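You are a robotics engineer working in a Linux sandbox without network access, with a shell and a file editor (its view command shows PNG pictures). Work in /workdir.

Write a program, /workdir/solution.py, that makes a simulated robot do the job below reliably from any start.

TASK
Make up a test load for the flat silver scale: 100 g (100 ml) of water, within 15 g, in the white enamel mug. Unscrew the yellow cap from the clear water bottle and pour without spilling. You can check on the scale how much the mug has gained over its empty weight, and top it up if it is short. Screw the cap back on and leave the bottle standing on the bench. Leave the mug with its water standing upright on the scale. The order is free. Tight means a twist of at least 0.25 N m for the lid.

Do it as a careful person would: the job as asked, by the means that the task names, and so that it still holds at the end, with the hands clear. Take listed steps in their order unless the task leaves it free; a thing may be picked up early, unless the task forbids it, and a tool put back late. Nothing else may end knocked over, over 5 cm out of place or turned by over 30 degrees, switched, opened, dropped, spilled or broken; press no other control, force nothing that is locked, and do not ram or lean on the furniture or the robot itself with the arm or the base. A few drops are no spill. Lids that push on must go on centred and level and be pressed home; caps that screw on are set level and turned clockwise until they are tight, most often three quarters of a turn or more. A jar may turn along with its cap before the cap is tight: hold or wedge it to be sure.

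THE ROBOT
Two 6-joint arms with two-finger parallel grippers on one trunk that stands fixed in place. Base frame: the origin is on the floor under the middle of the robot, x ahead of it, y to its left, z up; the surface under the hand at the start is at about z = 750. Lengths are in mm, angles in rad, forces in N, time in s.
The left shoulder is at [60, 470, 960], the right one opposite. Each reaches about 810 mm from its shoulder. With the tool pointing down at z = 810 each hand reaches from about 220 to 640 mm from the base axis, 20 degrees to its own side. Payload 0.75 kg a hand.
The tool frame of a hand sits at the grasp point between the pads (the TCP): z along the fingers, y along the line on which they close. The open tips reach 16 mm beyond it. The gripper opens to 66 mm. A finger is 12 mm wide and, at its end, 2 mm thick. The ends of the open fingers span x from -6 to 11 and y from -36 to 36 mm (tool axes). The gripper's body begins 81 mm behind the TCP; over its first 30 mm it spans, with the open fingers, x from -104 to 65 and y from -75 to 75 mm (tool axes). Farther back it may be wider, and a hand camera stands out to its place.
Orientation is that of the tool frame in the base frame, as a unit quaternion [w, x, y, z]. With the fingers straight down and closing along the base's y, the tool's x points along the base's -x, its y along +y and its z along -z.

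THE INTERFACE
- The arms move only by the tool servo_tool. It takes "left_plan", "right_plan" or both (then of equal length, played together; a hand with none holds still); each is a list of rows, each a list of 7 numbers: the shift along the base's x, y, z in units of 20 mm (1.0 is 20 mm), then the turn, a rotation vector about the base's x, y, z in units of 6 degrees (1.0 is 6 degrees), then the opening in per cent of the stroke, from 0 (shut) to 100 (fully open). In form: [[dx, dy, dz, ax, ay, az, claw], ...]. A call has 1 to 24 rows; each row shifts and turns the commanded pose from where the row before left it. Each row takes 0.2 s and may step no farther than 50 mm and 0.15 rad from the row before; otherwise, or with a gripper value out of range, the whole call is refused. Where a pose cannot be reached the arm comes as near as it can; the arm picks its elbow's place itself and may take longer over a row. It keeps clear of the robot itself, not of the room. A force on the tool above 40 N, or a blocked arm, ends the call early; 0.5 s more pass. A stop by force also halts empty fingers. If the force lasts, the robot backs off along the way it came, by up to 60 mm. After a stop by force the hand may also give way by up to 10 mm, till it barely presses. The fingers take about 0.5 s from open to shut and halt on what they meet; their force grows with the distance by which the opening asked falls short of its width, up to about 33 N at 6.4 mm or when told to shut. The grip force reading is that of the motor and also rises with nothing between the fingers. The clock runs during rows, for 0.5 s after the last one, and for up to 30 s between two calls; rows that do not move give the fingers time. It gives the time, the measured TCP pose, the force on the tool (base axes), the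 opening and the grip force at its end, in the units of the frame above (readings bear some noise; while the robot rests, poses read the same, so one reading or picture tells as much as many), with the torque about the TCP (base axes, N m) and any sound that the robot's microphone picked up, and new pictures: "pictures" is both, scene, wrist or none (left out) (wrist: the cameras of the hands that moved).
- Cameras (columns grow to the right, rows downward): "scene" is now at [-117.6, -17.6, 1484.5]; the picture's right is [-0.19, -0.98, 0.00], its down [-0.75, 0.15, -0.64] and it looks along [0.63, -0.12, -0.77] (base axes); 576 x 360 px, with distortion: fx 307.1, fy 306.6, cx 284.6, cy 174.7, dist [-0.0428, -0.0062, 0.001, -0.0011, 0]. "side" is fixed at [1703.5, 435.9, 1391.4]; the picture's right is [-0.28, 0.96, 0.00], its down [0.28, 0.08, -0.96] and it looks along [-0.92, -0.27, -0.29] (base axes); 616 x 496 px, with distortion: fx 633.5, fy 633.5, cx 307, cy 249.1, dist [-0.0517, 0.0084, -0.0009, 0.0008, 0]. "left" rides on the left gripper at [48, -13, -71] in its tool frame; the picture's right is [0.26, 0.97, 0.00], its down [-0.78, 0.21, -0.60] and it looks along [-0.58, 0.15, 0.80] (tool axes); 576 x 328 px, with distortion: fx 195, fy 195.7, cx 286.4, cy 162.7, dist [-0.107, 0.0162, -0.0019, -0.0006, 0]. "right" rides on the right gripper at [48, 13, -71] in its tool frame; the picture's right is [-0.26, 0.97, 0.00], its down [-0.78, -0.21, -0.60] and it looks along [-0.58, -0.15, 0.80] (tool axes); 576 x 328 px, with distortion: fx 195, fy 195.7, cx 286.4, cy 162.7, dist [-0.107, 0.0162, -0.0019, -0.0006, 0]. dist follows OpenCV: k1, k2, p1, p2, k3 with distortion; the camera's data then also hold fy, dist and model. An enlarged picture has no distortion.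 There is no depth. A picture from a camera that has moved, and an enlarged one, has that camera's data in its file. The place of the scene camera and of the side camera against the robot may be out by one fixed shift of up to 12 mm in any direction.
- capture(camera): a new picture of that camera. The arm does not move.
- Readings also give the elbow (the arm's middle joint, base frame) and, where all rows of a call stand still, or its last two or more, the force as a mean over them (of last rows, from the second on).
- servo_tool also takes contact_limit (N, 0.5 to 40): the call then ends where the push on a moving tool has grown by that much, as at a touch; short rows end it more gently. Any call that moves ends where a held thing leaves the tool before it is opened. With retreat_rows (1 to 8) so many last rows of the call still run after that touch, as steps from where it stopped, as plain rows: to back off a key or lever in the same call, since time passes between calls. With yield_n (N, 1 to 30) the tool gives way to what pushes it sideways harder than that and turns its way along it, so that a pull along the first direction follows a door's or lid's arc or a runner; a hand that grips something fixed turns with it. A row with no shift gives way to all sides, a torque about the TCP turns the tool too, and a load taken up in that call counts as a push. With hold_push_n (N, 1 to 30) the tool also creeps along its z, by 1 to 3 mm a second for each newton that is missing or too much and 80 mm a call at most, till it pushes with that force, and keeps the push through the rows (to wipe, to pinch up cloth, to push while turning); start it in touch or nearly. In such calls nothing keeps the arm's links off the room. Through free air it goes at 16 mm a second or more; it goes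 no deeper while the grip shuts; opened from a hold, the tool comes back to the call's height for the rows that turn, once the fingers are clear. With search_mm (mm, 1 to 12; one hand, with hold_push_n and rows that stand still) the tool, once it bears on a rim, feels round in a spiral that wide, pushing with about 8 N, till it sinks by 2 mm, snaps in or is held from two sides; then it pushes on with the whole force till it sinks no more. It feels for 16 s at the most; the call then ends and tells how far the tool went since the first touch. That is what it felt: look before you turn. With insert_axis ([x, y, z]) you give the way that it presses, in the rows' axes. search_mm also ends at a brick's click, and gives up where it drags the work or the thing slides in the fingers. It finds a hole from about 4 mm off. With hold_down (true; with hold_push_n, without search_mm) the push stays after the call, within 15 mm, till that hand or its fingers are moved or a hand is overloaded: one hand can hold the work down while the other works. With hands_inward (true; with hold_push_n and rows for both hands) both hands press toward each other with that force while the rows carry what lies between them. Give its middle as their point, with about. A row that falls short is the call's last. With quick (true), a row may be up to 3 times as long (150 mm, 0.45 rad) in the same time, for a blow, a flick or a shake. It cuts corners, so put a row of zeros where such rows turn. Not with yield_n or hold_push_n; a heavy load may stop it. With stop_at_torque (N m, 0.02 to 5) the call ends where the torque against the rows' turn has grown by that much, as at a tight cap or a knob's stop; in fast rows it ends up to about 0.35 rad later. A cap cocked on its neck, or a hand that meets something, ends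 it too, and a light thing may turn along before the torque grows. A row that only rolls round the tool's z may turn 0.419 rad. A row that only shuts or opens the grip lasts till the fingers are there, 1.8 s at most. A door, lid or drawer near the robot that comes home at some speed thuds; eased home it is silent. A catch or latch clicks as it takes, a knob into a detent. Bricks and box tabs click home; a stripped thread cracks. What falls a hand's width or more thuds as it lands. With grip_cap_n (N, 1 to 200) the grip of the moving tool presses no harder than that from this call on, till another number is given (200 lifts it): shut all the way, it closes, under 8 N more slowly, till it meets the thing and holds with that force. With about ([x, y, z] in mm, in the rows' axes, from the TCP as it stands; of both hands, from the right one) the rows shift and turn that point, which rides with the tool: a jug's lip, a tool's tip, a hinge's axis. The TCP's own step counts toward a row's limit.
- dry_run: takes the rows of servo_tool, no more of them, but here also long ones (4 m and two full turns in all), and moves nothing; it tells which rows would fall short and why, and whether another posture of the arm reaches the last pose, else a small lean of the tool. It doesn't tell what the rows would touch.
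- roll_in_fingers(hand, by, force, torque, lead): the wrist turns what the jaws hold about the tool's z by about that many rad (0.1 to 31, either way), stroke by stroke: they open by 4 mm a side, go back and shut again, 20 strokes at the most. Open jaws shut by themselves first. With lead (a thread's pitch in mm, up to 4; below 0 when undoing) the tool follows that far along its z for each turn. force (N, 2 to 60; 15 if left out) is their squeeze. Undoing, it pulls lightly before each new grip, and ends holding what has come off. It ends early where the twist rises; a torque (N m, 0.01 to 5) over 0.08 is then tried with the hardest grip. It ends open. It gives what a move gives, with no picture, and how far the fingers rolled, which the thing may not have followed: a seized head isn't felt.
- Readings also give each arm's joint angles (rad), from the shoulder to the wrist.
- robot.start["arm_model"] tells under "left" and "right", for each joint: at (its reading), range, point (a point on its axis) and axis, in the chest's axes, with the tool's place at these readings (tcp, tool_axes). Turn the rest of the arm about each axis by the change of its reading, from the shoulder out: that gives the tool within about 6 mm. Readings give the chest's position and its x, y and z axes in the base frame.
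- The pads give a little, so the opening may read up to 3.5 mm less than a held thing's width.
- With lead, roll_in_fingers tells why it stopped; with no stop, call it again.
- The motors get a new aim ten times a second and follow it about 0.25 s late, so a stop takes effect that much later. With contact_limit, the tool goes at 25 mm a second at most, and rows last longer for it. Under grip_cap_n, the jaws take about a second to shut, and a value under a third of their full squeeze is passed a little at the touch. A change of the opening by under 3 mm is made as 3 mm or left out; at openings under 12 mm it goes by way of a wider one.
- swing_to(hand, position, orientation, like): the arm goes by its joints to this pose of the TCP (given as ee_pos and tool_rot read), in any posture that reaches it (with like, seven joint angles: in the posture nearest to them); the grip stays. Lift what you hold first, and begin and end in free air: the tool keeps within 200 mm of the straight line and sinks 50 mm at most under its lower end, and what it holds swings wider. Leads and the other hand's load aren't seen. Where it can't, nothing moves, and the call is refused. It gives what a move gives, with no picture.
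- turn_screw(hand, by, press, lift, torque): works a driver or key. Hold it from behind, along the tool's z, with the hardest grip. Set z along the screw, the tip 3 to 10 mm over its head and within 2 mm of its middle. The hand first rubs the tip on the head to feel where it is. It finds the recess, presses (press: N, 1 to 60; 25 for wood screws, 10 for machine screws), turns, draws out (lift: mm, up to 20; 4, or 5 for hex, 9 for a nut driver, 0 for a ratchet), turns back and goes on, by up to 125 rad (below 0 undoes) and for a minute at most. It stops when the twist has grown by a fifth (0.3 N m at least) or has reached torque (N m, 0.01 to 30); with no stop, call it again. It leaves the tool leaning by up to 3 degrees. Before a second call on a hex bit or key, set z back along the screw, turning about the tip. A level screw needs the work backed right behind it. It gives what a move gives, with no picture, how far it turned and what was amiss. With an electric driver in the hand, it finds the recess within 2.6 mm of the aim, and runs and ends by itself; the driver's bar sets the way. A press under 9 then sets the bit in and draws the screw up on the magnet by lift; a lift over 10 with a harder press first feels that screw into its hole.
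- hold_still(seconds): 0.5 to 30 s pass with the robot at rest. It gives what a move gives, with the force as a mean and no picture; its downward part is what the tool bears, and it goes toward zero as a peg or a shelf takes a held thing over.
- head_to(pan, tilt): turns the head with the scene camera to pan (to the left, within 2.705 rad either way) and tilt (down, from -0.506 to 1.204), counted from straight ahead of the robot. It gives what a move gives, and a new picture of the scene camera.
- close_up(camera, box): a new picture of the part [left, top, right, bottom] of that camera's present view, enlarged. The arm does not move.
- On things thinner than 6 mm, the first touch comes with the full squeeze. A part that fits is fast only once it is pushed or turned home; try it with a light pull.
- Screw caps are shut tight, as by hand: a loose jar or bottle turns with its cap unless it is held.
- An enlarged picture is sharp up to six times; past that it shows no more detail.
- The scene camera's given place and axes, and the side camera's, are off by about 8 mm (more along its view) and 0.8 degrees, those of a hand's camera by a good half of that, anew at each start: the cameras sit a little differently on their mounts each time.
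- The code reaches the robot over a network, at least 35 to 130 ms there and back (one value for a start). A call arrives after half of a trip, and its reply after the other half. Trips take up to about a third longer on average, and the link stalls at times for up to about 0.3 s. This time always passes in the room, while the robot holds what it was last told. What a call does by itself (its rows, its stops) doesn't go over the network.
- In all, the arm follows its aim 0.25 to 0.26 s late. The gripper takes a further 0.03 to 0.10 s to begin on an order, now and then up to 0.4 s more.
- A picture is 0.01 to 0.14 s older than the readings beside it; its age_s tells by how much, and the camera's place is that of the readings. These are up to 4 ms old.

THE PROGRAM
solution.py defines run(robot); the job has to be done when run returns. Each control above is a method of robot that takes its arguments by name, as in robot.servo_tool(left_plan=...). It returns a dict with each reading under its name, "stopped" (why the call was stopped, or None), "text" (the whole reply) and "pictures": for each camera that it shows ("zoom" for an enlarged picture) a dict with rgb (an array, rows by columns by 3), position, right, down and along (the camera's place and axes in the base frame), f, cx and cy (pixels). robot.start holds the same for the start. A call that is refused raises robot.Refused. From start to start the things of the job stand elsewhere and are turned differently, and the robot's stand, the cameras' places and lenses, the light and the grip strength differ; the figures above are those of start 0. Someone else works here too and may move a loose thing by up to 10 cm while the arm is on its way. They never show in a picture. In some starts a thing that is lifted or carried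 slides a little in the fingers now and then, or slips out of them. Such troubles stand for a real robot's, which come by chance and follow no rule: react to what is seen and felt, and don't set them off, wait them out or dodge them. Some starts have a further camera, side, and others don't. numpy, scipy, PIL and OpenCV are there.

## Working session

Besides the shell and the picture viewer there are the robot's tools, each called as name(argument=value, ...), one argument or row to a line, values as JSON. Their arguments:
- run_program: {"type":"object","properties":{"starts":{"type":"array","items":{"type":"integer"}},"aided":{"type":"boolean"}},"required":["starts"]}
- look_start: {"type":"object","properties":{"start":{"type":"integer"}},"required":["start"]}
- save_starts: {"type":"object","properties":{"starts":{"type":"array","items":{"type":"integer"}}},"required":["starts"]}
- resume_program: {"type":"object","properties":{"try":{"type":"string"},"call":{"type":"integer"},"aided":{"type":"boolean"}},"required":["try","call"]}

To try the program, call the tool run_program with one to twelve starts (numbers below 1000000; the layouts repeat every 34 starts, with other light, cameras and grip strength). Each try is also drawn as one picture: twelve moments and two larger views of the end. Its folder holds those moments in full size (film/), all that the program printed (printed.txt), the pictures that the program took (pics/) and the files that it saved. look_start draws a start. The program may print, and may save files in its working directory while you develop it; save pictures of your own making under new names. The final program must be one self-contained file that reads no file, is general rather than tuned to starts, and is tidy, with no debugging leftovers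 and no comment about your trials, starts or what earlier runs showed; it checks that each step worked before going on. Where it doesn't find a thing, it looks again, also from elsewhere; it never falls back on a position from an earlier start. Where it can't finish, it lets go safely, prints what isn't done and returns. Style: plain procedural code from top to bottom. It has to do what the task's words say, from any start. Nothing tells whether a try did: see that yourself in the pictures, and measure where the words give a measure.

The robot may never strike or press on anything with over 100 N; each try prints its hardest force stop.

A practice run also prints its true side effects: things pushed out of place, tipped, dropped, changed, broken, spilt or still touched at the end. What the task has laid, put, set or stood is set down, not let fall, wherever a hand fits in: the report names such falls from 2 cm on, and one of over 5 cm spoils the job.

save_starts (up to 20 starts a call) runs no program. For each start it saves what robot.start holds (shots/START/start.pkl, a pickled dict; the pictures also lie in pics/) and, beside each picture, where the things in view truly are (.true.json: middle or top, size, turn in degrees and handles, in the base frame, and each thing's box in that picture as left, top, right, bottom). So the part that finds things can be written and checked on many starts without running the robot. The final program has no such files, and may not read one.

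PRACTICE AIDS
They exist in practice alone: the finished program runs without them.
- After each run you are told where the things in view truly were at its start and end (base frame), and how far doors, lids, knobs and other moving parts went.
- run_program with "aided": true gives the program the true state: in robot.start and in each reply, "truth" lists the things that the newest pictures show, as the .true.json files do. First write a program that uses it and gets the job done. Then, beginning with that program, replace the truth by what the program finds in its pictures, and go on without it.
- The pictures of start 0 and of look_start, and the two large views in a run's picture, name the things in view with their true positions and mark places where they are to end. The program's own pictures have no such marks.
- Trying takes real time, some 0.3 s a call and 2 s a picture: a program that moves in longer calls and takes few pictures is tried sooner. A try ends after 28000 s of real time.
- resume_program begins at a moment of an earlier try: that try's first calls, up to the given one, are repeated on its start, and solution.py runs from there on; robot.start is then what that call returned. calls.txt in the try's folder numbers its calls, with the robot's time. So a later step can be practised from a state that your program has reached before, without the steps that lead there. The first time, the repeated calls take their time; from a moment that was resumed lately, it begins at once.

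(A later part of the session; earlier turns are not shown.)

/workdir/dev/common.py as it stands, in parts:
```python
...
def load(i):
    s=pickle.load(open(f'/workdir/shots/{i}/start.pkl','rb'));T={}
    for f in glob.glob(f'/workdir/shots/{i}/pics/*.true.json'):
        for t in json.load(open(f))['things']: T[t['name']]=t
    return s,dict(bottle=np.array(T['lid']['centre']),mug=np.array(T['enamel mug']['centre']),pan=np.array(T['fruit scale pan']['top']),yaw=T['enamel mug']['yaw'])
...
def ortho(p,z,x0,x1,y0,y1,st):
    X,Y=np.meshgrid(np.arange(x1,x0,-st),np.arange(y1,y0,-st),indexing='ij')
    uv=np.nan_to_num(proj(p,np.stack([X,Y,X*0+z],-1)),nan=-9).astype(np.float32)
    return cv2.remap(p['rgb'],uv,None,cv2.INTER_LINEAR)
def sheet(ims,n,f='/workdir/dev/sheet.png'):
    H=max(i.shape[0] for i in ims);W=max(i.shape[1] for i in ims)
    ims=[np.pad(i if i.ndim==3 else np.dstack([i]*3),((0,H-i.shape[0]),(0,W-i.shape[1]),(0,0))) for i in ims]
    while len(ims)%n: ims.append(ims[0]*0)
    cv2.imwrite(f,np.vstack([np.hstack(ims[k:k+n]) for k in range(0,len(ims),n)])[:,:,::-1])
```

```bash
cd /workdir/dev; cat > p1_core.py <<'E'
"""Weigh out 100 g of water from a screw-cap bottle into a mug on a scale.

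The arms first calibrate themselves on the grain of the bench. The mug is set on
the scale, the left hand holds the bottle and pours, and the right hand works the
cap and reads the scale with its camera. Lengths are in mm, angles in rad.
"""
import cv2
import numpy as np
from scipy.optimize import least_squares
from scipy.spatial.transform import Rotation

BENCH = 750.0
UP = np.array([0.0, 0.0, 1.0])
DEG = np.pi / 180
HANDS = ("left", "right")
REAL_JOINTS = [0, 1, 3, 4, 5, 6]
FRICTION_LAG = np.array([0.0025, 0.014, 0.006, 0.005, 0.008, 0.0015])

ARMS = {}  # per hand: kinematics, calibration, friction state and grip order
NOW = {}  # the newest readings


class Stuck(Exception):
    """A step that cannot be done."""


# ---------------------------------------------------------------- kinematics

def turn(vector):
    return Rotation.from_rotvec(vector).as_matrix()


def turn_of(matrix):
    return Rotation.from_matrix(matrix).as_rotvec()


def norm(vector):
    return float(np.linalg.norm(vector))


def at(point, z):
    return np.array([point[0], point[1], z], float)


def heading(yaw):
    return np.array([np.cos(yaw), np.sin(yaw), 0.0])


def tool(yaw, tilt=0.0, roll=0.0):
    """Fingers down, then leant by tilt toward the heading yaw, then rolled."""
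    return turn(UP * yaw) @ turn([0, -tilt, 0]) @ np.diag([-1.0, 1, -1]) @ turn(UP * roll)


def set_up_arms(start):
    NOW.clear()
    NOW.update(start)
    chest = np.array(start["chest position"])
    for hand in HANDS:
        model = start["arm_model"][hand]
        axes = np.array(model["axis"])[REAL_JOINTS]
        ARMS[hand] = {
            "at": np.array(model["at"])[REAL_JOINTS],
            "range": np.array(model["range"])[REAL_JOINTS],
            "points": np.array(model["point"])[REAL_JOINTS] + chest,
            "axes": axes / np.linalg.norm(axes, axis=1)[:, None],
            "tcp": np.array(model["tcp"]) + chest,
            "tool": Rotation.from_matrix(np.array(model["tool_axes"]).T).as_matrix(),
            "error": np.zeros(12),  # six joint offsets, then the camera mount's shift and turn
            "lag": np.zeros(6),
            "grip": 100.0,
        }


def forward(hand, q):
    """The TCP, the tool's axes, the Jacobian and the joints' places at angles q."""
    arm = ARMS[hand]
    R, t, axes, points = np.eye(3), np.zeros(3), [], []
    for axis, point, Q in zip(arm["axes"], arm["points"], turn(arm["axes"] * (q - arm["at"])[:, None])):
        axes.append(R @ axis)
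        points.append(R @ point + t)
        t = t + R @ (point - Q @ point)
        R = R @ Q
    p, axes, points = R @ arm["tcp"] + t, np.array(axes), np.array(points)
    return p, R @ arm["tool"], np.vstack([np.cross(axes, p - points).T, axes.T]), points


def inverse(hand, p, R, q):
    """Joint readings near q that truly put the tool at (p, R), or None."""
    arm = ARMS[hand]
    weight = np.array([1, 1, 1, 200, 200, 200.0])
    for _ in range(40):
        here, axes, jacobian, _ = forward(hand, q + arm["error"][:6])
        miss = np.r_[p - here, turn_of(R @ axes.T)] * weight
        if norm(miss) < 0.05:
            return q
        jacobian = jacobian * weight[:, None]
        step = np.linalg.solve(jacobian.T @ jacobian + 9 * np.eye(6), jacobian.T @ miss)
        q = np.clip(q + step * min(1, 0.4 / np.abs(step).max()), arm["range"][:, 0] + 0.03, arm["range"][:, 1] - 0.03)
    return None


def angles(hand):
    return np.array(NOW[hand + "_joint angles"])[REAL_JOINTS]


def pose(hand):
    """Where the tool truly is."""
    return forward(hand, angles(hand) + ARMS[hand]["error"][:6])[:2]


def bearing(hand, point):
    """The yaw of the line from a shoulder to a point."""
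    way = point - ARMS[hand]["points"][1]
    return float(np.arctan2(way[1], way[0]))


def width(hand):
    return NOW[hand + "_grip_width"]


# -------------------------------------------------------------------- motion

def act(control, **arguments):
    reply = control(**arguments)
    NOW.update(reply)
    return reply


def send(robot, hand, steps, **options):
    """Play steps (shift and turn, base axes) as rows. Returns why it was stopped, or None."""
    rows = []
    for step in steps:
        count = int(max(norm(step[:3]) / 48, norm(step[3:]) / 0.14)) + 1
        row = np.r_[step[:3] / 20, step[3:] / (6 * DEG)] / count
        rows += [row.tolist() + [ARMS[hand]["grip"]]] * count
    for first in range(0, len(rows), 24):
        stopped = act(robot.servo_tool, **{hand + "_plan": rows[first:first + 24]}, **options)["stopped"]
        if stopped:
            return stopped
    return None


def follow(robot, hand, path, **options):
    """Lead the joints along a path of readings, each ahead of it by its friction lag."""
    arm = ARMS[hand]
    last, lag, steps = angles(hand), arm["lag"], []
    p, R = forward(hand, last + lag)[:2]
    for q in path:
        lag = np.clip(lag + 8 * (q - last), -FRICTION_LAG, FRICTION_LAG)
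        next_p, next_R = forward(hand, q + lag)[:2]
        steps.append(np.r_[next_p - p, turn_of(next_R @ R.T)])
        p, R, last = next_p, next_R, q
    stopped = send(robot, hand, steps, **options)
    arm["lag"] = np.clip(lag + last - angles(hand), -FRICTION_LAG, FRICTION_LAG)
    return stopped


def eased(count):
    """Fractions of a move, one for each row, that start and end gently."""
    even = np.arange(1, count + 1) / count
    return even - 0.6 * np.sin(2 * np.pi * even) / (2 * np.pi)


def trace(hand, poses, q):
    """The joint readings along a list of poses, or None where one is out of reach."""
    path = []
    for p, R in poses:
        q = inverse(hand, p, R, q)
        if q is None:
            return None
        path.append(q)
    return path


def move(robot, hand, p, R, speed=120.0, **options):
    """Go straight to a pose; a degree of turn counts as 4 mm."""
    here, axes = pose(hand)
    spin = turn_of(R @ axes.T)
    count = int(max(norm(p - here), 4 * norm(spin) / DEG) / (0.2 * speed)) + 1
    path = trace(hand, [(here + (p - here) * s, turn(spin * s) @ axes) for s in eased(count)], angles(hand))
    if path is None:
        raise Stuck("the %s hand cannot reach %s" % (hand, np.round(p)))
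    return follow(robot, hand, path, **options)


def swing(robot, hand, q, speed=160.0):
    """Go to joint readings q, each joint turning evenly."""
    last = angles(hand)
    count = int(max(np.abs(q - last) * [600, 600, 500, 230, 230, 200]) / (0.2 * speed)) + 1
    stopped = follow(robot, hand, [last + (q - last) * s for s in eased(count)])
    if stopped:
        raise Stuck("the %s arm was stopped: %s" % (hand, stopped))


def reach(robot, hand, p, R, speed=120.0, within=3.0):
    """Move to a pose and correct what friction and load leave over."""
    for _ in range(8):
        stopped = move(robot, hand, p, R, speed)
        if stopped:
            raise Stuck("the %s arm was stopped: %s" % (hand, stopped))
        here, axes = pose(hand)
        if max(norm(p - here), 100 * norm(turn_of(R @ axes.T))) < within:
            break


def grip(robot, hand, opening, **options):
    """Order an opening in mm; returns the one that the fingers came to."""
    ARMS[hand]["grip"] = float(np.clip(opening / 0.66, 0, 100))
    send(robot, hand, [np.zeros(6)] * 2, **options)
    return width(hand)


# ------------------------------------------------------------------- cameras

def view_of(picture, hand=None, q=None):
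    """A picture with its camera; that of a hand is put right by the calibration."""
    view = {"rgb": picture["rgb"], "picture": picture, "hand": hand, "q": q,
            "place": np.array(picture["position"], float),
            "axes": np.array([picture["right"], picture["down"], picture["along"]], float).T,
            "focal": np.array([picture["f"], picture.get("fy", picture["f"])]),
            "centre": np.array([picture["cx"], picture["cy"]]),
            "dist": np.array(picture.get("dist", np.zeros(5)))}
    if hand:
        error = ARMS[hand]["error"]
        p, R = forward(hand, q)[:2]
        true_p, true_R = forward(hand, q + error[:6])[:2]
        view["place"] = true_p + true_R @ (R.T @ (view["place"] - p) + error[6:9])
        view["axes"] = true_R @ turn(error[9:]) @ R.T @ view["axes"]
    return view


def look(robot, hand):
    return view_of(robot.capture(camera=hand)["pictures"][hand], hand, angles(hand))


def project(view, points):
    """Pixels of points; NaN for those that the lens cannot show."""
    d = (np.asarray(points, float) - view["place"]) @ view["axes"]
    depth = np.where(d[..., 2] > 1, d[..., 2], np.nan)
    x, y = d[..., 0] / depth, d[..., 1] / depth
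    r = x * x + y * y
    k = view["dist"]
    gain = np.where(r < (6.0 if view["hand"] else 2.0), 1 + k[0] * r + k[1] * r * r, np.nan)
    bent = np.stack([x * gain + 2 * k[2] * x * y + k[3] * (r + 2 * x * x),
                     y * gain + 2 * k[3] * x * y + k[2] * (r + 2 * y * y)], -1)
    return bent * view["focal"] + view["centre"]


def colours(view, points):
    """The picture's colours at a table of points; black where they are out of view."""
    pixels = np.nan_to_num(project(view, points), nan=-9).astype(np.float32)
    return cv2.remap(view["rgb"], pixels, None, cv2.INTER_LINEAR).astype(np.float32)


def look_close(robot, hand, point, radius):
    """An enlarged view of a ball round a point, or None if that is out of view."""
    whole = NOW["pictures at start"][hand]
    p, R = forward(hand, angles(hand))[:2]
    place, axes = ARMS[hand]["camera"]
    lens = view_of(dict(whole, position=p + R @ place, **dict(zip(("right", "down", "along"), (R @ axes).T))),
                   hand, angles(hand))
    pixels = project(lens, point + radius * np.vstack([lens["axes"].T, -lens["axes"].T]))
    size = np.array(whole["rgb"].shape[1::-1])
    if np.isnan(pixels).any() or (pixels.mean(0) < 0).any() or (pixels.mean(0) > size).any():
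        return None
    box = np.r_[np.maximum(pixels.min(0), 0), np.minimum(pixels.max(0) + 1, size)].astype(int)
    return view_of(robot.close_up(camera=hand, box=box.tolist())["pictures"]["zoom"], hand, angles(hand))


def grid(low, high, step, z):
    x, y = np.meshgrid(np.arange(low[0], high[0], step), np.arange(low[1], high[1], step), indexing="ij")
    return np.stack([x, y, np.full_like(x, z)], -1)


# --------------------------------------------------------------- calibration

def grain(view, points):
    """The wood grain that a view shows at a grid of bench points, and where it shows any."""
    rgb = colours(view, points)
    grey = rgb.mean(2)
    wood = (grey > 55) & (rgb[..., 0] > rgb[..., 2] * 1.12) & (rgb[..., 2] > rgb[..., 0] * 0.3)
    wood = cv2.morphologyEx(wood.astype(np.uint8), cv2.MORPH_CLOSE, np.ones((9, 9)))
    sight = view["place"] - points
    wood = cv2.erode(wood, np.ones((5, 5))) * (sight[..., 2] > 0.42 * np.linalg.norm(sight, axis=2))
    wood = wood.astype(np.float32)
    fine, broad = [cv2.GaussianBlur(np.log(grey + 5) * wood, (0, 0), s) / (cv2.GaussianBlur(wood, (0, 0), s) + 1e-4)
                   for s in (1.2, 6)]
    return (fine - broad) * wood, wood


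def match_grain(first, second, points, span, half=16):
    """Pairs of bench points at which two views show the same grain, up to span cells apart."""
    (a, wood_a), (b, wood_b) = first, second
    b = np.pad(b, span)
    step = points[1, 0, 0] - points[0, 0, 0]
    pairs = []
    for i in range(half, a.shape[0] - half, half):
        for j in range(half, a.shape[1] - half, half):
            patch = np.s_[i - half:i + half, j - half:j + half]
            if not wood_a[i, j] or wood_a[patch].mean() < 0.9 or wood_b[patch].mean() < 0.7:
                continue
            fit = cv2.matchTemplate(b[i - half:i + half + 2 * span, j - half:j + half + 2 * span], a[patch],
                                    cv2.TM_CCOEFF_NORMED)
            u, v = np.unravel_index(fit.argmax(), fit.shape)
            if fit[u, v] > 0.5 and min(u, v) > 0 and max(u, v) < 2 * span:
                peak = [(c[0] - c[2]) / (2 * (c[0] + c[2] - 2 * c[1]) - 1e-9)
                        for c in (fit[u - 1:u + 2, v], fit[u, v - 1:v + 2])]
                pairs.append([points[i, j], points[i, j] + step * np.r_[np.add(peak, [u - span, v - span]), 0]])
    pairs = np.array(pairs)
    if len(pairs) < 8:
        return pairs[:0]
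    agree = cv2.findHomography(pairs[:, 0, :2].copy(), pairs[:, 1, :2].copy(), cv2.RANSAC, 1.5 * step)[1][:, 0] > 0
    return pairs[agree] if agree.sum() >= 8 else pairs[:0]


def renewed(views):
    return [view_of(view["picture"], view["hand"], view["q"]) for view in views]


def calibration_misfit(errors, views, owners, rays):
    """How far apart matched rays meet the bench, and how unlikely the errors are."""
    for hand, error in zip(HANDS, errors.reshape(2, 12)):
        ARMS[hand]["error"] = error.copy()
    views = renewed(views)
    places = np.array([view["place"] for view in views])[owners]
    ways = np.einsum("nkij,nkj->nki", np.array([view["axes"] for view in views])[owners], rays)
    lengths = (BENCH - places[..., 2]) / ways[..., 2]
    spots = places + ways * lengths[..., None]
    apart = (spots[:, 0, :2] - spots[:, 1, :2]) * (350 / lengths.mean(1))[:, None] ** 2
    usual = np.tile([0.025, 0.007, 0.007, 0.045, 0.04, 0.04, 3.5, 3.5, 3.5, 0.006, 0.006, 0.006], 2)
    return np.r_[apart.ravel(), 2 * errors / usual]


def calibrate(views):
    """Fit joint offsets and camera mounts so that all views agree on the bench's grain."""
    errors = np.concatenate([ARMS[hand]["error"] for hand in HANDS])
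    for step, span in ((3.0, 28), (2.0, 10), (1.5, 4)):
        views = renewed(views)
        points = grid((180, -600), (900, 600), step, BENCH)
        grains = [grain(view, points) for view in views]
        owners, rays = [], []
        for i in range(len(views)):
            for j in range(i):
                for pair in match_grain(grains[i], grains[j], points, span):
                    owners.append((i, j))
                    rays.append([(spot - views[k]["place"]) @ views[k]["axes"] for spot, k in zip(pair, (i, j))])
        if len(owners) < 50:
            return False
        owners, rays = np.array(owners), np.array(rays)
        rays /= np.linalg.norm(rays, axis=2)[..., None]
        errors = least_squares(calibration_misfit, errors, args=(views, owners, rays), x_scale="jac",
                               loss="soft_l1", f_scale=step, max_nfev=15).x
        misfit = calibration_misfit(errors, views, owners, rays)
    well_seen = [view["hand"] for k, view in enumerate(views) if (owners == k).sum() > 30]
    NOW["cal"] = (np.median(np.abs(misfit)), np.bincount(owners.ravel()))
    return np.median(np.abs(misfit)) < 1.0 and min(well_seen.count(hand) for hand in HANDS) >= 5


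def park(robot, hand):
    """Hold a hand high on its own side, fingers down."""
    side = 1 if hand == "left" else -1
    spot = np.array([320, 400 * side, 1060.0])
    reach(robot, hand, spot, tool(bearing(hand, spot)), speed=180, within=25)


def survey(robot, stations):
    """Pictures of the bench from both hands; a station is x, y, z, yaw, tilt and roll for the left one."""
    views = []
    for hand, side in zip(HANDS, (1, -1)):
        for x, y, z, yaw, tilt, roll in stations:
            R = tool(yaw * side * DEG, tilt * DEG, roll * side * DEG)
            swing(robot, hand, inverse(hand, np.array([x, y * side, z], float), R, angles(hand)), speed=200)
            views.append(look(robot, hand))
        park(robot, hand)
    return views

E
python3 - <<'E'
import re
s=open('p1_core.py').read()
s=s.replace('''    whole = NOW["pictures at start"][hand]
    p, R = forward(hand, angles(hand))[:2]
    place, axes = ARMS[hand]["camera"]
    lens = view_of(dict(whole, position=p + R @ place, **dict(zip(("right", "down", "along"), (R @ axes).T))),
                   hand, angles(hand))
''','''    lens = lens_at(hand, angles(hand))
''').replace('''size = np.array(whole["rgb"].shape[1::-1])''','''size = np.array(lens["rgb"].shape[1::-1])''')
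s=s.replace('''def look_close(''','''def lens_at(hand, q):
    """What a hand's camera would see at joint readings q, as a view without a new picture."""
    first = ARMS[hand]["first picture"]
    p, R = forward(hand, q)[:2]
    carry = R @ ARMS[hand]["tool"].T
    moved = {name: carry @ first[name] for name in ("right", "down", "along")}
    return view_of(dict(first, position=p + carry @ (first["position"] - ARMS[hand]["tcp"]), **moved), hand, q)


def look_close(''')
s=s.replace('''            "error": np.zeros(12),''','''            "first picture": start["pictures"][hand],
            "error": np.zeros(12),''')
open('p1_core.py','w').write(s)
E
cat > devrun.py <<'E'

import pickle, time
np.set_printoptions(precision=1,suppress=True,linewidth=200)
LOGF=open('log.txt','a')
def log(*a):
    print('%.0f'%NOW.get('clock',0),*a,file=LOGF,flush=True)
def truth(name):
    for t in NOW.get('truth',[]):
        if t['name']==name: return t
STATIONS=[(330,300,1030,-10,-10,0),(420,250,1020,-45,-25,0),(480,120,1030,-40,5,-60),(340,40,1020,-57,-5,-110),(400,60,1020,-50,0,70),(450,110,1030,-75,25,0),(330,200,1020,-20,15,0)]
def dev_cal(robot):
    set_up_arms(robot.start)
    park(robot,'right');park(robot,'left')
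    views=survey(robot,STATIONS)
    t=time.time();ok=calibrate(views);views=renewed(views)
    log('cal',ok,time.time()-t,NOW['cal'],[ARMS[h]['error']*([57.3]*6+[1]*3+[57.3]*3) for h in HANDS])
    pickle.dump(dict(ARMS=ARMS,views=views,truth=robot.start.get('truth')),open('cal.pkl','wb'))
    return views
E
cat > exp1.py <<'E'
def run(robot):
    T={t['name']:t for t in robot.start['truth']}
    dev_cal(robot)
    cap=np.array(T['lid']['centre']);mug=at(T['enamel mug']['centre'],828);pan=np.array(T['fruit scale pan']['top'])
    V=[]
    def go(h,p,R,**k):
        c=NOW['clock'];reach(robot,h,p,R,**k);a,B=pose(h);log(h,'took %.1f'%(NOW['clock']-c),a-p,turn_of(B@R.T)/DEG)
    for tilt,roll in ((0,0),(35,0),(35,60)):
        go('right',cap+[0,0,70],tool(bearing('right',cap)+roll*DEG,tilt*DEG),within=1.2)
        V.append(('cap',look_close(robot,'right',cap,35)))
    park(robot,'right')
    for tilt in (0,30):
        go('left',mug+[0,0,90],tool(bearing('left',mug),tilt*DEG),within=1.2)
        V.append(('mug',look_close(robot,'left',mug,75)))
    go('left',pan+[-40,0,150],tool(bearing('left',pan),-10*DEG),within=1.2)
    V.append(('scale',look(robot,'left')));V.append(('disp',look_close(robot,'left',pan+[-104,0,0],50)))
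    pickle.dump(V,open('V.pkl','wb'))
E
cat p1_core.py devrun.py exp1.py > ../solution.py
```

```text
(no output)
```

run_program(
  starts=[0,7],
  aided=true,
)

```text
start 0: the program ran to its end; ended at 121 s after 74 calls; force stops 0; side effects: none; picture: runs/006_start0/film.png
truly, at the start (base frame, mm): water bottle middle [396.0, -175.0, 856.0], turned -65.0 degrees; enamel mug middle [335.0, -19.0, 790.0], turned 63.0 degrees; fruit scale pan top [401.0, 250.0, 768.0], turned -90.0 degrees; lid middle [396.0, -175.0, 960.0], turned -65.0 degrees; fruit scale tare button middle [297.0, 195.0, 769.0], slid to -0.0 (shut 0.0, open 2.0); fruit scale middle [383.0, 250.0, 759.0], turned -90.0 degrees
truly, at the end (base frame, mm): water bottle middle [396.0, -175.0, 856.0], turned -65.0 degrees; enamel mug middle [335.0, -19.0, 790.0], turned 63.0 degrees; fruit scale pan top [401.0, 250.0, 768.0], turned -90.0 degrees; fruit scale middle [383.0, 250.0, 759.0], turned -90.0 degrees; fruit scale tare button middle [297.0, 195.0, 769.0], slid to -0.0 (shut 0.0, open 2.0); lid middle [396.0, -175.0, 960.0], turned -65.0 degrees
truly, parts that move: fruit scale tare button slides from 0 (shut) to 2 (open) mm: -0 at the start, -0 to -0 on the way, -0 at the end

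start 7: the program ran to its end; ended at 111 s after 65 calls; force stops 0; side effects: none; picture: runs/006_start7/film.png
truly, at the start (base frame, mm): water bottle middle [288.0, -176.0, 856.0], turned 36.0 degrees; enamel mug middle [305.0, 22.0, 790.0], turned -112.0 degrees; fruit scale pan top [356.0, 250.0, 768.0], turned -90.0 degrees; lid middle [288.0, -176.0, 960.0], turned 36.0 degrees; fruit scale tare button middle [252.0, 195.0, 769.0], slid to -0.0 (shut 0.0, open 2.0); fruit scale middle [338.0, 250.0, 759.0], turned -90.0 degrees
truly, at the end (base frame, mm): water bottle middle [288.0, -176.0, 856.0], turned 36.0 degrees; enamel mug middle [305.0, 22.0, 790.0], turned -112.0 degrees; fruit scale pan top [356.0, 250.0, 768.0], turned -90.0 degrees; fruit scale middle [338.0, 250.0, 759.0], turned -90.0 degrees; fruit scale tare button middle [252.0, 195.0, 769.0], slid to -0.0 (shut 0.0, open 2.0); lid middle [288.0, -176.0, 960.0], turned 36.0 degrees
truly, parts that move: fruit scale tare button slides from 0 (shut) to 2 (open) mm: -0 at the start, -0 to -0 on the way, -0 at the end
```

```bash
cd /workdir; cat runs/006*/log.txt
```

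```text
57 cal True 23.846356630325317 (np.float64(0.28586969831924247), array([1829, 2205, 2304, 1501, 1974, 2257, 2304, 1652, 2482, 2016, 1281, 2269, 2465, 1925])) [array([-1.6,  0. , -0.4,  1.4,  2.4,  2.5, -1.8, -1.3,  4.2,  0.3, -0. ,  0. ]), array([ 1. ,  0.1, -0.4, -0.3, -2. , -0.5, -3.1, -2.4, -2.1,  0.8, -0.1, -0.2])]
84 right took 27.0 [-0.1  1.   0.1] [ 0.2  0.  -0.1]
88 right took 3.9 [-1.1  0.3 -0.1] [ 0.4  0.2 -0.1]
94 right took 6.0 [ 0.3  0.2 -0.7] [-0.1 -0.1  0.2]
108 left took 10.4 [ 1.2  0.7 -0.6] [ 0.  -0.1 -0. ]
116 left took 7.5 [ 1.1 -0.6 -0.5] [-0.1 -0.3 -0.5]
121 left took 5.6 [-0.5 -0.5  0.2] [-0.2 -0.1  0.2]
55 cal True 23.632121086120605 (np.float64(0.21961822886695748), array([1551, 2201, 2210, 1569, 2051, 2411, 2572, 1515, 2168, 2167, 1895, 2416, 2421, 2315])) [array([-1.1, -0. , -0. ,  1.8,  2.1,  0.3,  6.3,  2.5, -9.5,  0.1, -0.1, -0.1]), array([ 2.7,  0.4, -0.3, -6.4, -0.3,  2.5, -5.2,  4. ,  2.1,  0.1,  0.1,  0. ])]
80 right took 24.3 [-0.2  0.8 -0.1] [0.  0.  0.3]
83 right took 3.1 [-0.5 -0.1 -0.4] [ 0.4 -0.2  0.1]
88 right took 5.0 [ 1.  -0.1  0.3] [ 0.1 -0.3  0. ]
102 left took 9.5 [-1.5 -1.8  1.5] [-0.4  0.1 -0. ]
106 left took 4.9 [-0.6  0.4 -0.8] [ 0.1  0.3 -0.4]
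111 left took 4.2 [-0.3 -0.1 -0.4] [-0.2 -0.   0.1]
```

```bash
cd /workdir/dev; cat > t6.py <<'E'
from p1_core import *
from common import sheet
import pickle
ims=[]
def circ(c,r,n=90):
    a=np.arange(n)*2*np.pi/n;return c+r*np.c_[np.cos(a),np.sin(a),0*a]
def draw(im,uv,col=(255,0,0)):
    for u in uv:
        if not np.isnan(u).any(): cv2.circle(im,(int(u[0]*16),int(u[1]*16)),10,col,-1,cv2.LINE_AA,4)
for run in ('006_start0','006_start7'):
    T={t['name']:t for t in pickle.load(open(f'../runs/{run}/cal.pkl','rb'))['truth']}
    for k,(tag,v) in enumerate(pickle.load(open(f'../runs/{run}/V.pkl','rb'))):
        if v is None or k in (1,5): continue
        im=v['rgb'].copy()
        if tag=='cap':
            for z in (966,953): draw(im,project(v,circ(at(T['lid']['centre'],z),16,40)))
        if tag=='mug': draw(im,project(v,circ(at(T['enamel mug']['centre'],828),41.5,40)))
        if tag=='disp': draw(im,project(v,circ(at(T['fruit scale tare button']['centre'],771),10,20)))
        ims.append(im)
sheet(ims,3)
E
python3 t6.py
```

```text
(no output)
```

View /workdir/dev/sheet.png

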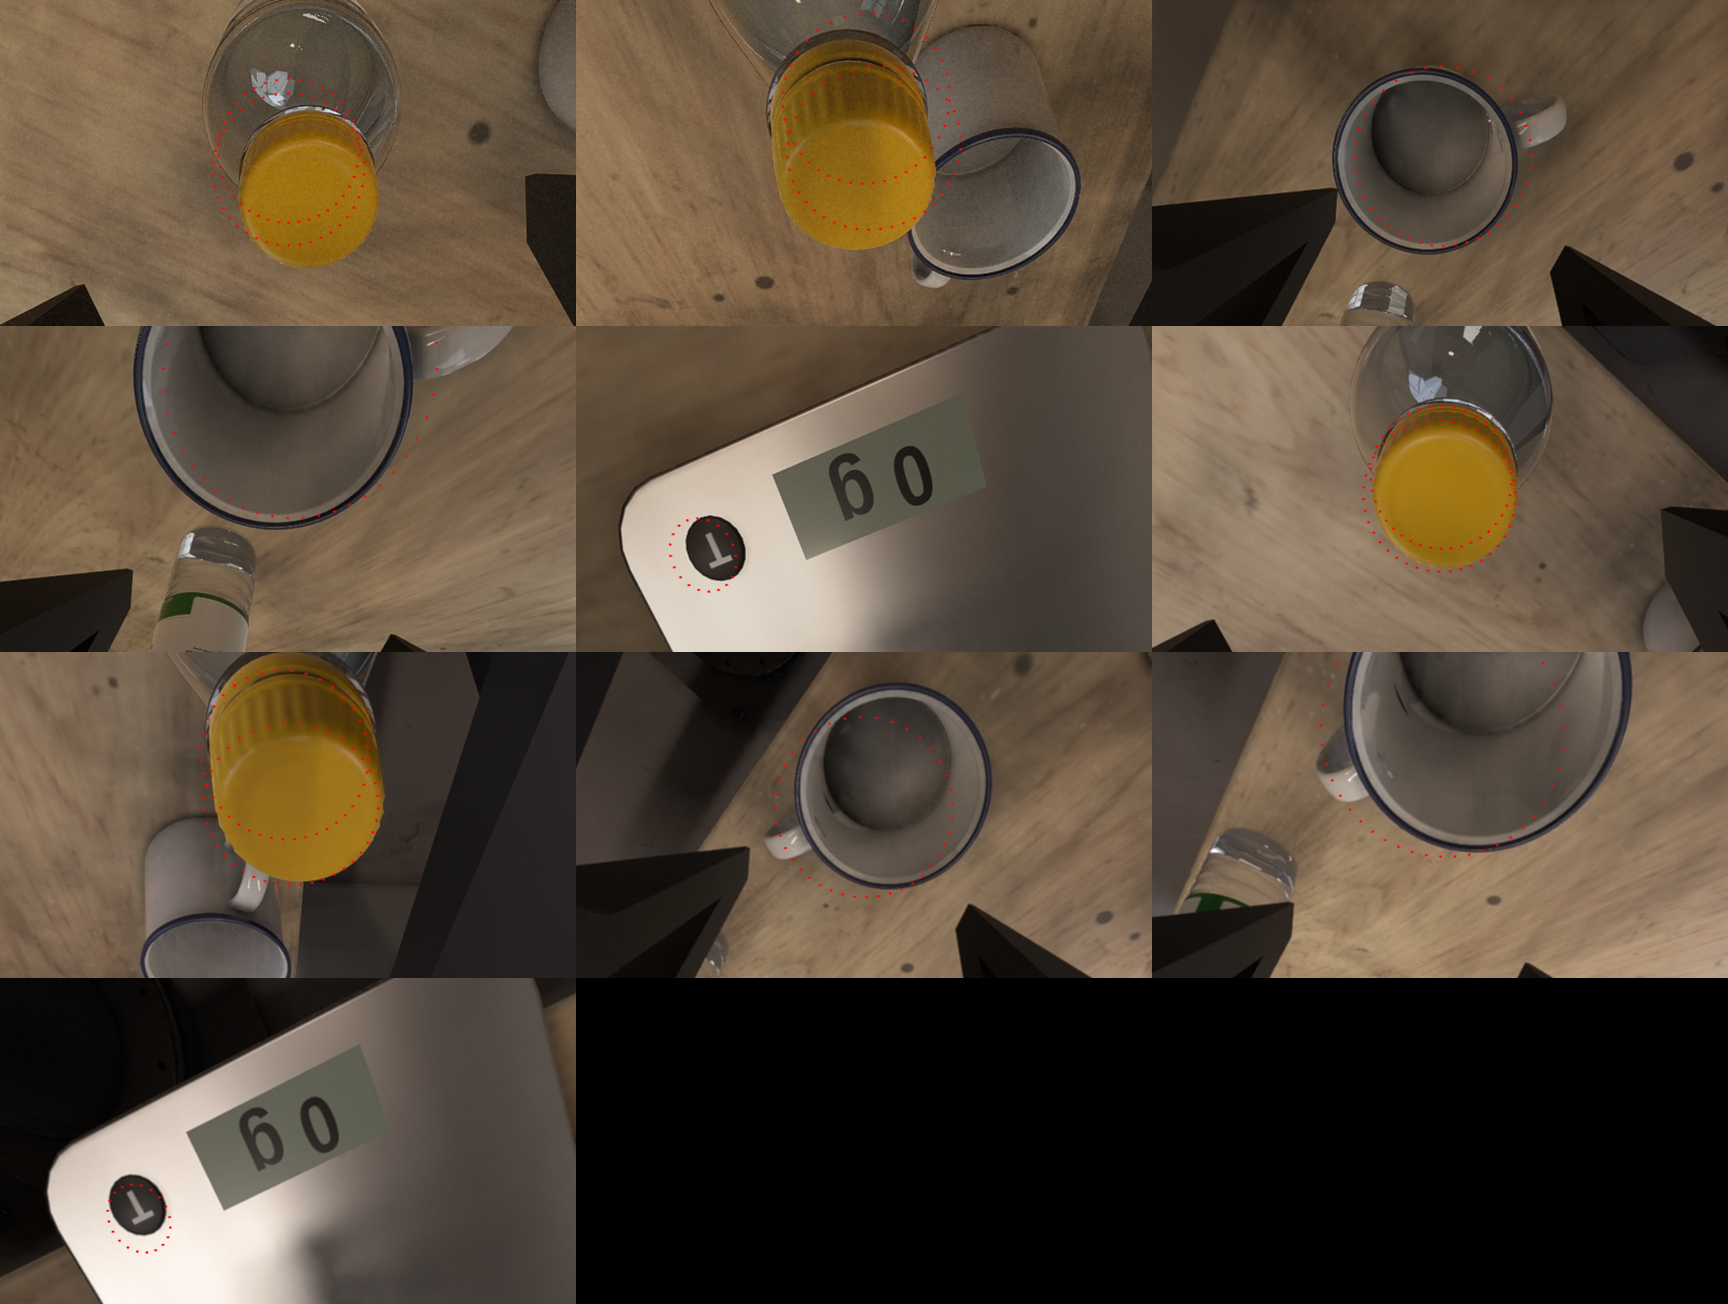

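```bash
cd /workdir/dev; cat > t7.py <<'E'
import p1_core as C
from p1_core import *
import pickle,sys
np.set_printoptions(precision=1,suppress=True,linewidth=200)
def circ(c,r,n=90):
    a=np.arange(n)*2*np.pi/n;return c+r*np.c_[np.cos(a),np.sin(a),0*a]
def rimfit(v,c):
    a=np.arange(72)*2*np.pi/72;d=np.c_[np.cos(a),np.sin(a),0*a]
    for span in (14,6,4):
        rr=np.arange(-span,span,.25)+41.5
        g=cv2.GaussianBlur(colours(v,c+d[:,None]*rr[None,:,None]).mean(2),(9,1),2)
        k=g.argmin(1);ok=(g.min(1)>3)&(np.median(g,1)>50)
        P=(c+d*rr[k][:,None])[ok]
        if len(P)<30: return None
        s=least_squares(lambda x:np.linalg.norm(P[:,:2]-x[:2],axis=1)-x[2],[*c[:2],41.5],loss='cauchy',f_scale=.7).x;c=at(s,c[2])
    return s
def capfit(v,c):
    rgb=v['rgb'].astype(float);m=((rgb[...,0]-rgb[...,2])/(rgb[...,0]+rgb[...,2]+10)>.5).astype(np.uint8)
    m=cv2.morphologyEx(m,cv2.MORPH_OPEN,np.ones((3,3)));m=cv2.morphologyEx(m,cv2.MORPH_CLOSE,np.ones((9,9)));n,l=cv2.connectedComponents(m);u=project(v,c).astype(int);P=np.argwhere(l==l[u[1],u[0]])[:,::-1]
    a=np.arange(48)*2*np.pi/48;d=np.c_[np.cos(a),np.sin(a)];h=(P@d.T).max(0)+.5
    return lambda x:(project(v,np.vstack([circ(at(x,x[2]),x[3]-1.5),circ(at(x,x[2]-1.5),x[3]),circ(at(x,x[2]-x[4]),x[3])]))@d.T).max(0)-h
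for run in sys.argv[1:]:
    K=pickle.load(open(f'../runs/{run}/cal.pkl','rb'));ARMS.update(K['ARMS']);T={t['name']:t for t in K['truth']};V=pickle.load(open(f'../runs/{run}/V.pkl','rb'))
    m=T['enamel mug'];mug=at(m['centre']-16*heading(m['yaw']*DEG),828.5);cap=at(T['lid']['centre'],966)
    for v in K['views']+[v for t,v in V if t=='mug']:
        s=rimfit(v,mug)
        if s is not None and abs(s[2]-41.5)<3: print(v['hand'][0],s-[*mug[:2],0],end=' ')
    print()
    F=[capfit(v,cap) for t,v in V if t=='cap' and v is not None]
    s=least_squares(lambda x:np.concatenate([f(x) for f in F]),[*cap,15,17],loss='cauchy');print('cap',s.x-[*cap,0,0],np.median(np.abs(s.fun)))
    for f in F: print(least_squares(lambda x:f([*x,966,*s.x[3:]]),cap[:2],loss='cauchy').x-cap[:2])
E
python3 t7.py 006_start0 006_start7
```

```text
l [ 3.4  5.4 43.2] l [ 3.3  5.3 43.2] l [ 3.5  5.2 43.1] l [ 2.7  6.4 43. ] r [ 2.9  6.7 43.5] r [ 3.1  6.8 43. ] r [ 2.8  6.3 43.1] r [ 3.2  6.3 43.2] l [ 2.6  6.9 42.4] l [ 3.5  6.8 42.4] 
cap [ 4.1  7.2  0.2 15.2 19.7] 1.288486229572456
[4.3 7.3]
[5.2 8. ]
[3.8 7. ]
l [-3.   0.6 43.4] l [-4.5  0.2 43.2] l [-3.6  0.6 44. ] l [-3.   0.6 43.5] r [-4.5 -1.  44.2] r [-4.7  0.7 44.2] l [-3.1  0.3 43.2] l [-2.8  0.3 43.2] 
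cap [-1.1  1.   1.7 15.  20.1] 1.194962113110634
[-0.7  1.3]
[-0.7  2. ]
[-2.   0.2]
```

```bash
cd /workdir/dev; python3 - <<'E'
s=open('p1_core.py').read()
s=s.replace('''    for i in range(half, a.shape[0] - half, half):
        for j in range(half, a.shape[1] - half, half):''','''    for i in range(half, a.shape[0] - half, int(48 / step)):
        for j in range(half, a.shape[1] - half, int(48 / step)):''')
open('p1_core.py','w').write(s)
E
cat > p2_see.py <<'E'

# ------------------------------------------------------- finding the things

WORK_AREA = (np.array([160.0, -560.0]), np.array([800.0, 520.0]))
CAP_Z = BENCH + 210  # middle of the cap on the standing bottle
MUG_RADIUS = 43.0
MUG_HEIGHT = 78.0  # to the middle of its dark rim
PAN_Z = BENCH + 18
PAN = np.array([18.0, 0.0, 0.0])  # places on the scale, from its middle
DISPLAY = np.array([-86.0, 2.0, 0.0])
BUTTON = np.array([-86.0, -55.0, 0.0])


def circle(radius, z=0.0, count=60):
    angle = np.arange(count) * 2 * np.pi / count
    return np.c_[radius * np.cos(angle), radius * np.sin(angle), np.full(count, z)]


CAP_SHAPE = np.vstack([circle(13.7, 6), circle(15.1, 4.5), circle(15.1, -14)])


def warmth(rgb):
    """About 0.1 on enamel and steel, 0.3 on wood and 0.8 on the cap."""
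    return (rgb[..., 0] - rgb[..., 2]) / (rgb[..., 0] + rgb[..., 2] + 10)


def is_yellow(rgb):
    return (warmth(rgb) > 0.55) & (rgb[..., 1] > 0.55 * rgb[..., 0])


def mean_over(image, offsets, step):
    """For each cell of a grid, the mean of an image over these offsets from it."""
    cells = np.round(offsets[:, :2] / step).astype(int)
    reach_ = np.abs(cells).max()
    kernel = np.zeros((2 * reach_ + 1,) * 2, np.float32)
    np.add.at(kernel, tuple((cells + reach_).T), 1 / len(cells))
    return cv2.filter2D(image.astype(np.float32), -1, kernel, borderType=cv2.BORDER_CONSTANT)


def best_of(score, points):
    cell = np.unravel_index(score.argmax(), score.shape)
    return points[cell], float(score[cell])


def find_cap(views, area=WORK_AREA):
    """Where the views agree on a yellow disc at the height of the cap, and how well."""
    points = grid(area[0] - 40, area[1] + 40, 2.0, CAP_Z - 3)
    inner, outer = np.vstack([circle(4), circle(10)]), circle(34)
    score = np.zeros(points.shape[:2])
    for view in views:
        rgb = colours(view, points)
        yellow = is_yellow(rgb)
        inside = mean_over(yellow, inner, 2.0)
        clear = mean_over(rgb.max(2) > 60, inner, 2.0) > 0.9
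        score += clear * (inside - mean_over(yellow, outer, 2.0) - 0.6 * (inside < 0.2))
    spot, strength = best_of(score, points)
    return at(spot, CAP_Z), strength


def fit_yellow(view, point, shape, free):
    """Shift a yellow shape along the free axes to its outline in a view; also gives the share that fits."""
    yellow = cv2.morphologyEx(is_yellow(view["rgb"].astype(np.float32)).astype(np.uint8), cv2.MORPH_OPEN, np.ones((3, 3)))
    ways = circle(1, count=48)[:, :2].T
    for margin in (14, 6, 3):
        outline = project(view, point + shape)
        if np.isnan(outline).any():
            return point, 0.0
        per_mm = view["focal"][0] / ((point - view["place"]) @ view["axes"][:, 2])
        limit = (outline @ ways).max(0) + margin * per_mm
        extents = np.argwhere(yellow)[:, ::-1] @ ways
        extents = extents[(extents < limit).all(1)]
        if len(extents) < 30:
            return point, 0.0
        seen = extents.max(0) + 0.5
        used = seen < limit - 2
        if used.sum() < 12:
            continue
        fit = least_squares(lambda x: ((project(view, point + x @ free + shape) @ ways).max(0) - seen)[used] / per_mm,
                            np.zeros(len(free)), loss="cauchy", f_scale=margin / 8, diff_step=None)
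        point = point + fit.x @ free
    misses = ((project(view, point + shape) @ ways).max(0) - seen) / per_mm
    return point, float((np.abs(misses) < 1.0).mean())


def find_mug(views, z, area=WORK_AREA):
    """Where the views show the mug's dark rim at height z, and how well."""
    points = grid(area[0] - 60, area[1] + 60, 1.5, z)
    rim = circle(MUG_RADIUS - 0.5, count=180)
    score = np.zeros(points.shape[:2])
    for view in views:
        grey = np.log(colours(view, points).mean(2) + 10)
        closed = cv2.morphologyEx(grey, cv2.MORPH_CLOSE, cv2.getStructuringElement(cv2.MORPH_ELLIPSE, (9, 9)))
        line = np.clip((closed - grey) / 0.4, 0, 1) * (closed > np.log(60))
        beside = np.maximum(mean_over(line, rim * 0.8, 1.5), mean_over(line, rim * 1.2, 1.5))
        score += np.maximum(mean_over(line, rim, 1.5) - beside, 0) ** 2
    spot, strength = best_of(score, points)
    return spot, strength ** 0.5


def fit_rim(view, point):
    """Shift the mug's rim, level, on to its dark line in a view; also gives the share that fits."""
    ways = circle(1, count=72)
    for span in (12, 6):
        radii = MUG_RADIUS + np.arange(-span, span, 0.25)
        grey = cv2.GaussianBlur(colours(view, point + ways[:, None] * radii[:, None]).mean(2), (11, 1), 3)
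        clear = (np.minimum(grey[:, 0], grey[:, -1]) > 1.3 * grey.min(1)) & (grey.min(1) > 3)
        spots = (point + ways * radii[grey.argmin(1), None])[clear, :2]
        if len(spots) < 20:
            return point, 0.0
        fit = least_squares(lambda x: np.linalg.norm(spots - x[:2], axis=1) - x[2], [*point[:2], MUG_RADIUS],
                            loss="cauchy")
        point = at(fit.x, point[2])
    return point, float((np.abs(fit.fun) < 1.5).sum() / len(ways) * (abs(fit.x[2] - MUG_RADIUS) < 2.5))


def find_scale(views, area=WORK_AREA):
    """The middle of the scale's top, its yaw and how well its grey outline and dark button show."""
    points = grid(area[0] - 130, area[1] + 130, 2.0, PAN_Z)
    steps, darks, weights = np.zeros((2,) + points.shape[:2]), 0, 0
    for view in views:
        rgb = colours(view, points)
        grey = rgb.mean(2)
        sight = view["place"] - points
        clear = cv2.morphologyEx((grey > 45).astype(np.uint8), cv2.MORPH_CLOSE, np.ones((13, 13)))
        weight = cv2.erode(clear, np.ones((7, 7))) * np.clip(sight[..., 2] / np.linalg.norm(sight, axis=2), 0, 1) ** 2
        steps += np.clip(np.gradient(cv2.GaussianBlur(warmth(rgb), (0, 0), 1.2)), -0.03, 0.03) / 0.03 * weight
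        darks += np.clip(1 - grey / (mean_over(grey, circle(14), 2.0) + 1), 0, 0.4) / 0.4 * weight
        weights += weight
    steps, darks = steps / (weights + 0.15), darks / (weights + 0.15)
    along = np.linspace(-1, 1, 60)
    ends, sides = np.c_[np.full(60, 110), 70 * along, 0 * along], np.c_[95 * along, np.full(60, 85), 0 * along]
    best = (None, 0.0, -1.0)
    for yaw in np.arange(-30, 31, 2) * DEG:
        R = turn(UP * yaw)
        score = mean_over(darks, (BUTTON + circle(5)) @ R.T, 2.0)
        for edge, normal in ((ends, R[:2, 0]), (sides, R[:2, 1])):
            across = np.tensordot(normal, steps, 1)
            score += mean_over(across, edge @ R.T, 2.0) - mean_over(across, -edge @ R.T, 2.0)
        spot, strength = best_of(score, points)
        if strength > best[2]:
            best = (spot, yaw, strength)
    return best

E
cat > t8.py <<'E'
import pickle,sys,time
exec(open('p1_core.py').read()+open('p2_see.py').read())
np.set_printoptions(precision=1,suppress=True,linewidth=200)
for run in sys.argv[1:]:
    K=pickle.load(open(f'../runs/{run}/cal.pkl','rb'));ARMS.update(K['ARMS']);T={t['name']:t for t in K['truth']};V=pickle.load(open(f'../runs/{run}/V.pkl','rb'))
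    m=T['enamel mug'];mug=at(m['centre']-16*heading(m['yaw']*DEG),828);cap=at(T['lid']['centre'],960);pan=np.array(T['fruit scale pan']['top'])
    t=time.time();c,s=find_cap(K['views']);print('cap',c-cap,s,time.time()-t)
    for t,v in V:
        if t=='cap' and v: a,b=fit_yellow(v,c,CAP_SHAPE,np.eye(3)[:2]);print(a-cap,b,fit_yellow(v,c,CAP_SHAPE,np.eye(3))[0]-cap)
    t=time.time();c,s=find_mug(K['views'],828);print('mug',c-mug,s,time.time()-t)
    for t,v in V:
        if t=='mug': a,b=fit_rim(v,c);print(a-mug,b)
    t=time.time();c,y,s=find_scale(K['views']);print('scale',c+PAN-pan,y/DEG,s,time.time()-t)
    v=dict(V)['scale'];c,y,s=find_scale([v],(c[:2]-120,c[:2]+120));print('scale',c+PAN-pan,y/DEG,s)
E
python3 t8.py 006_start0 006_start7
```

```text
cap [2. 3. 0.] 3.591666519641876 0.9375276565551758
[4.3 7.4 0. ] 0.9583333333333334 [ 4.5  7.5 -0.8]
[5.3 8.1 0. ] 0.9583333333333334 [ 5.4  8.2 -0.3]
[3.7 7.2 0. ] 1.0 [ 3.7  7.4 -0.3]
mug [3.3 5.8 0. ] 1.777660383654166 2.6257104873657227
[2.9 6.7 0. ] 0.75
[3.7 6.6 0. ] 0.6805555555555556
scale [-1.  4.  0.] 2.0 4.45696496963501 6.038194179534912
scale [-1.  6.  0.] 2.0 3.381986618041992
cap [ 300. -414.    0.] 2.8666663765907288 0.973682165145874
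[ 300. -414.    0.] 0.0 [ 300. -414.    0.]
[ 300. -414.    0.] 0.0 [ 300. -414.    0.]
[ 300. -414.    0.] 0.0 [ 300. -414.    0.]
mug [-2.5  0.2  0. ] 1.0451711296485449 2.960946559906006
[-2.7  0.2  0. ] 0.7777777777777778
[-2.5  0.1  0. ] 0.6388888888888888
scale [-4.  0.  0.] 0.0 3.6714255809783936 6.843238592147827
scale [-4.  2.  0.] 0.0 3.0336086750030518
```

```bash
cd /workdir/dev; cat > t9.py <<'E'
from common import *
np.set_printoptions(precision=2,suppress=True,linewidth=200)
out=[]
for i in range(34):
    s,T=load(i)
    for h in ('left','right'):
        p=s['pictures'][h];rgb=p['rgb'].astype(float)
        w=(rgb[...,0]-rgb[...,2])/(rgb[...,0]+rgb[...,2]+10);g=rgb[...,1]/(rgb[...,0]+1)
        b=[t['box'] for t in json.load(open(f'../shots/{i}/pics/000_{h}.true.json'))['things'] if t['name']=='lid' and 'box' in t]
        if not b: continue
        b=b[0];m=np.zeros(w.shape,bool);m[b[1]:b[3]+1,b[0]:b[2]+1]=1
        y=(w>.55)&(rgb[...,0]>60);o=ortho(p,750,300,600,-200,400,4).astype(float).reshape(-1,3);ow=(o[:,0]-o[:,2])/(o[:,0]+o[:,2]+10);k=(o.mean(1)>60)&(ow>.1)&(ow<.5)
        gw=np.median(o[k,1]/o[k,0])
        if (y&m).sum()<60 or (y&~m).sum()<200: continue
        out.append([i,gw,*np.percentile(ow[k],[50,98]),np.median(w[y&m]),*np.percentile(g[y&m],[5,50,95])/gw,*np.percentile(g[y&~m],[15,50,85])/gw])
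out=np.array(out);print(len(out));print(np.percentile(out,[0,10,50,90,100],axis=0)[:,1:])
E
python3 t9.py
```

```text
30
[[0.77 0.17 0.21 0.59 0.76 0.81 0.86 0.58 0.66 0.96]
 [0.8  0.19 0.23 0.65 0.78 0.82 0.89 0.73 0.88 0.97]
 [0.83 0.22 0.26 0.67 0.8  0.85 0.92 0.85 0.93 1.  ]
 [0.86 0.24 0.28 0.71 0.82 0.9  1.   0.89 0.98 1.02]
 [0.87 0.28 0.33 0.73 0.87 0.92 1.02 0.97 1.02 1.04]]
```

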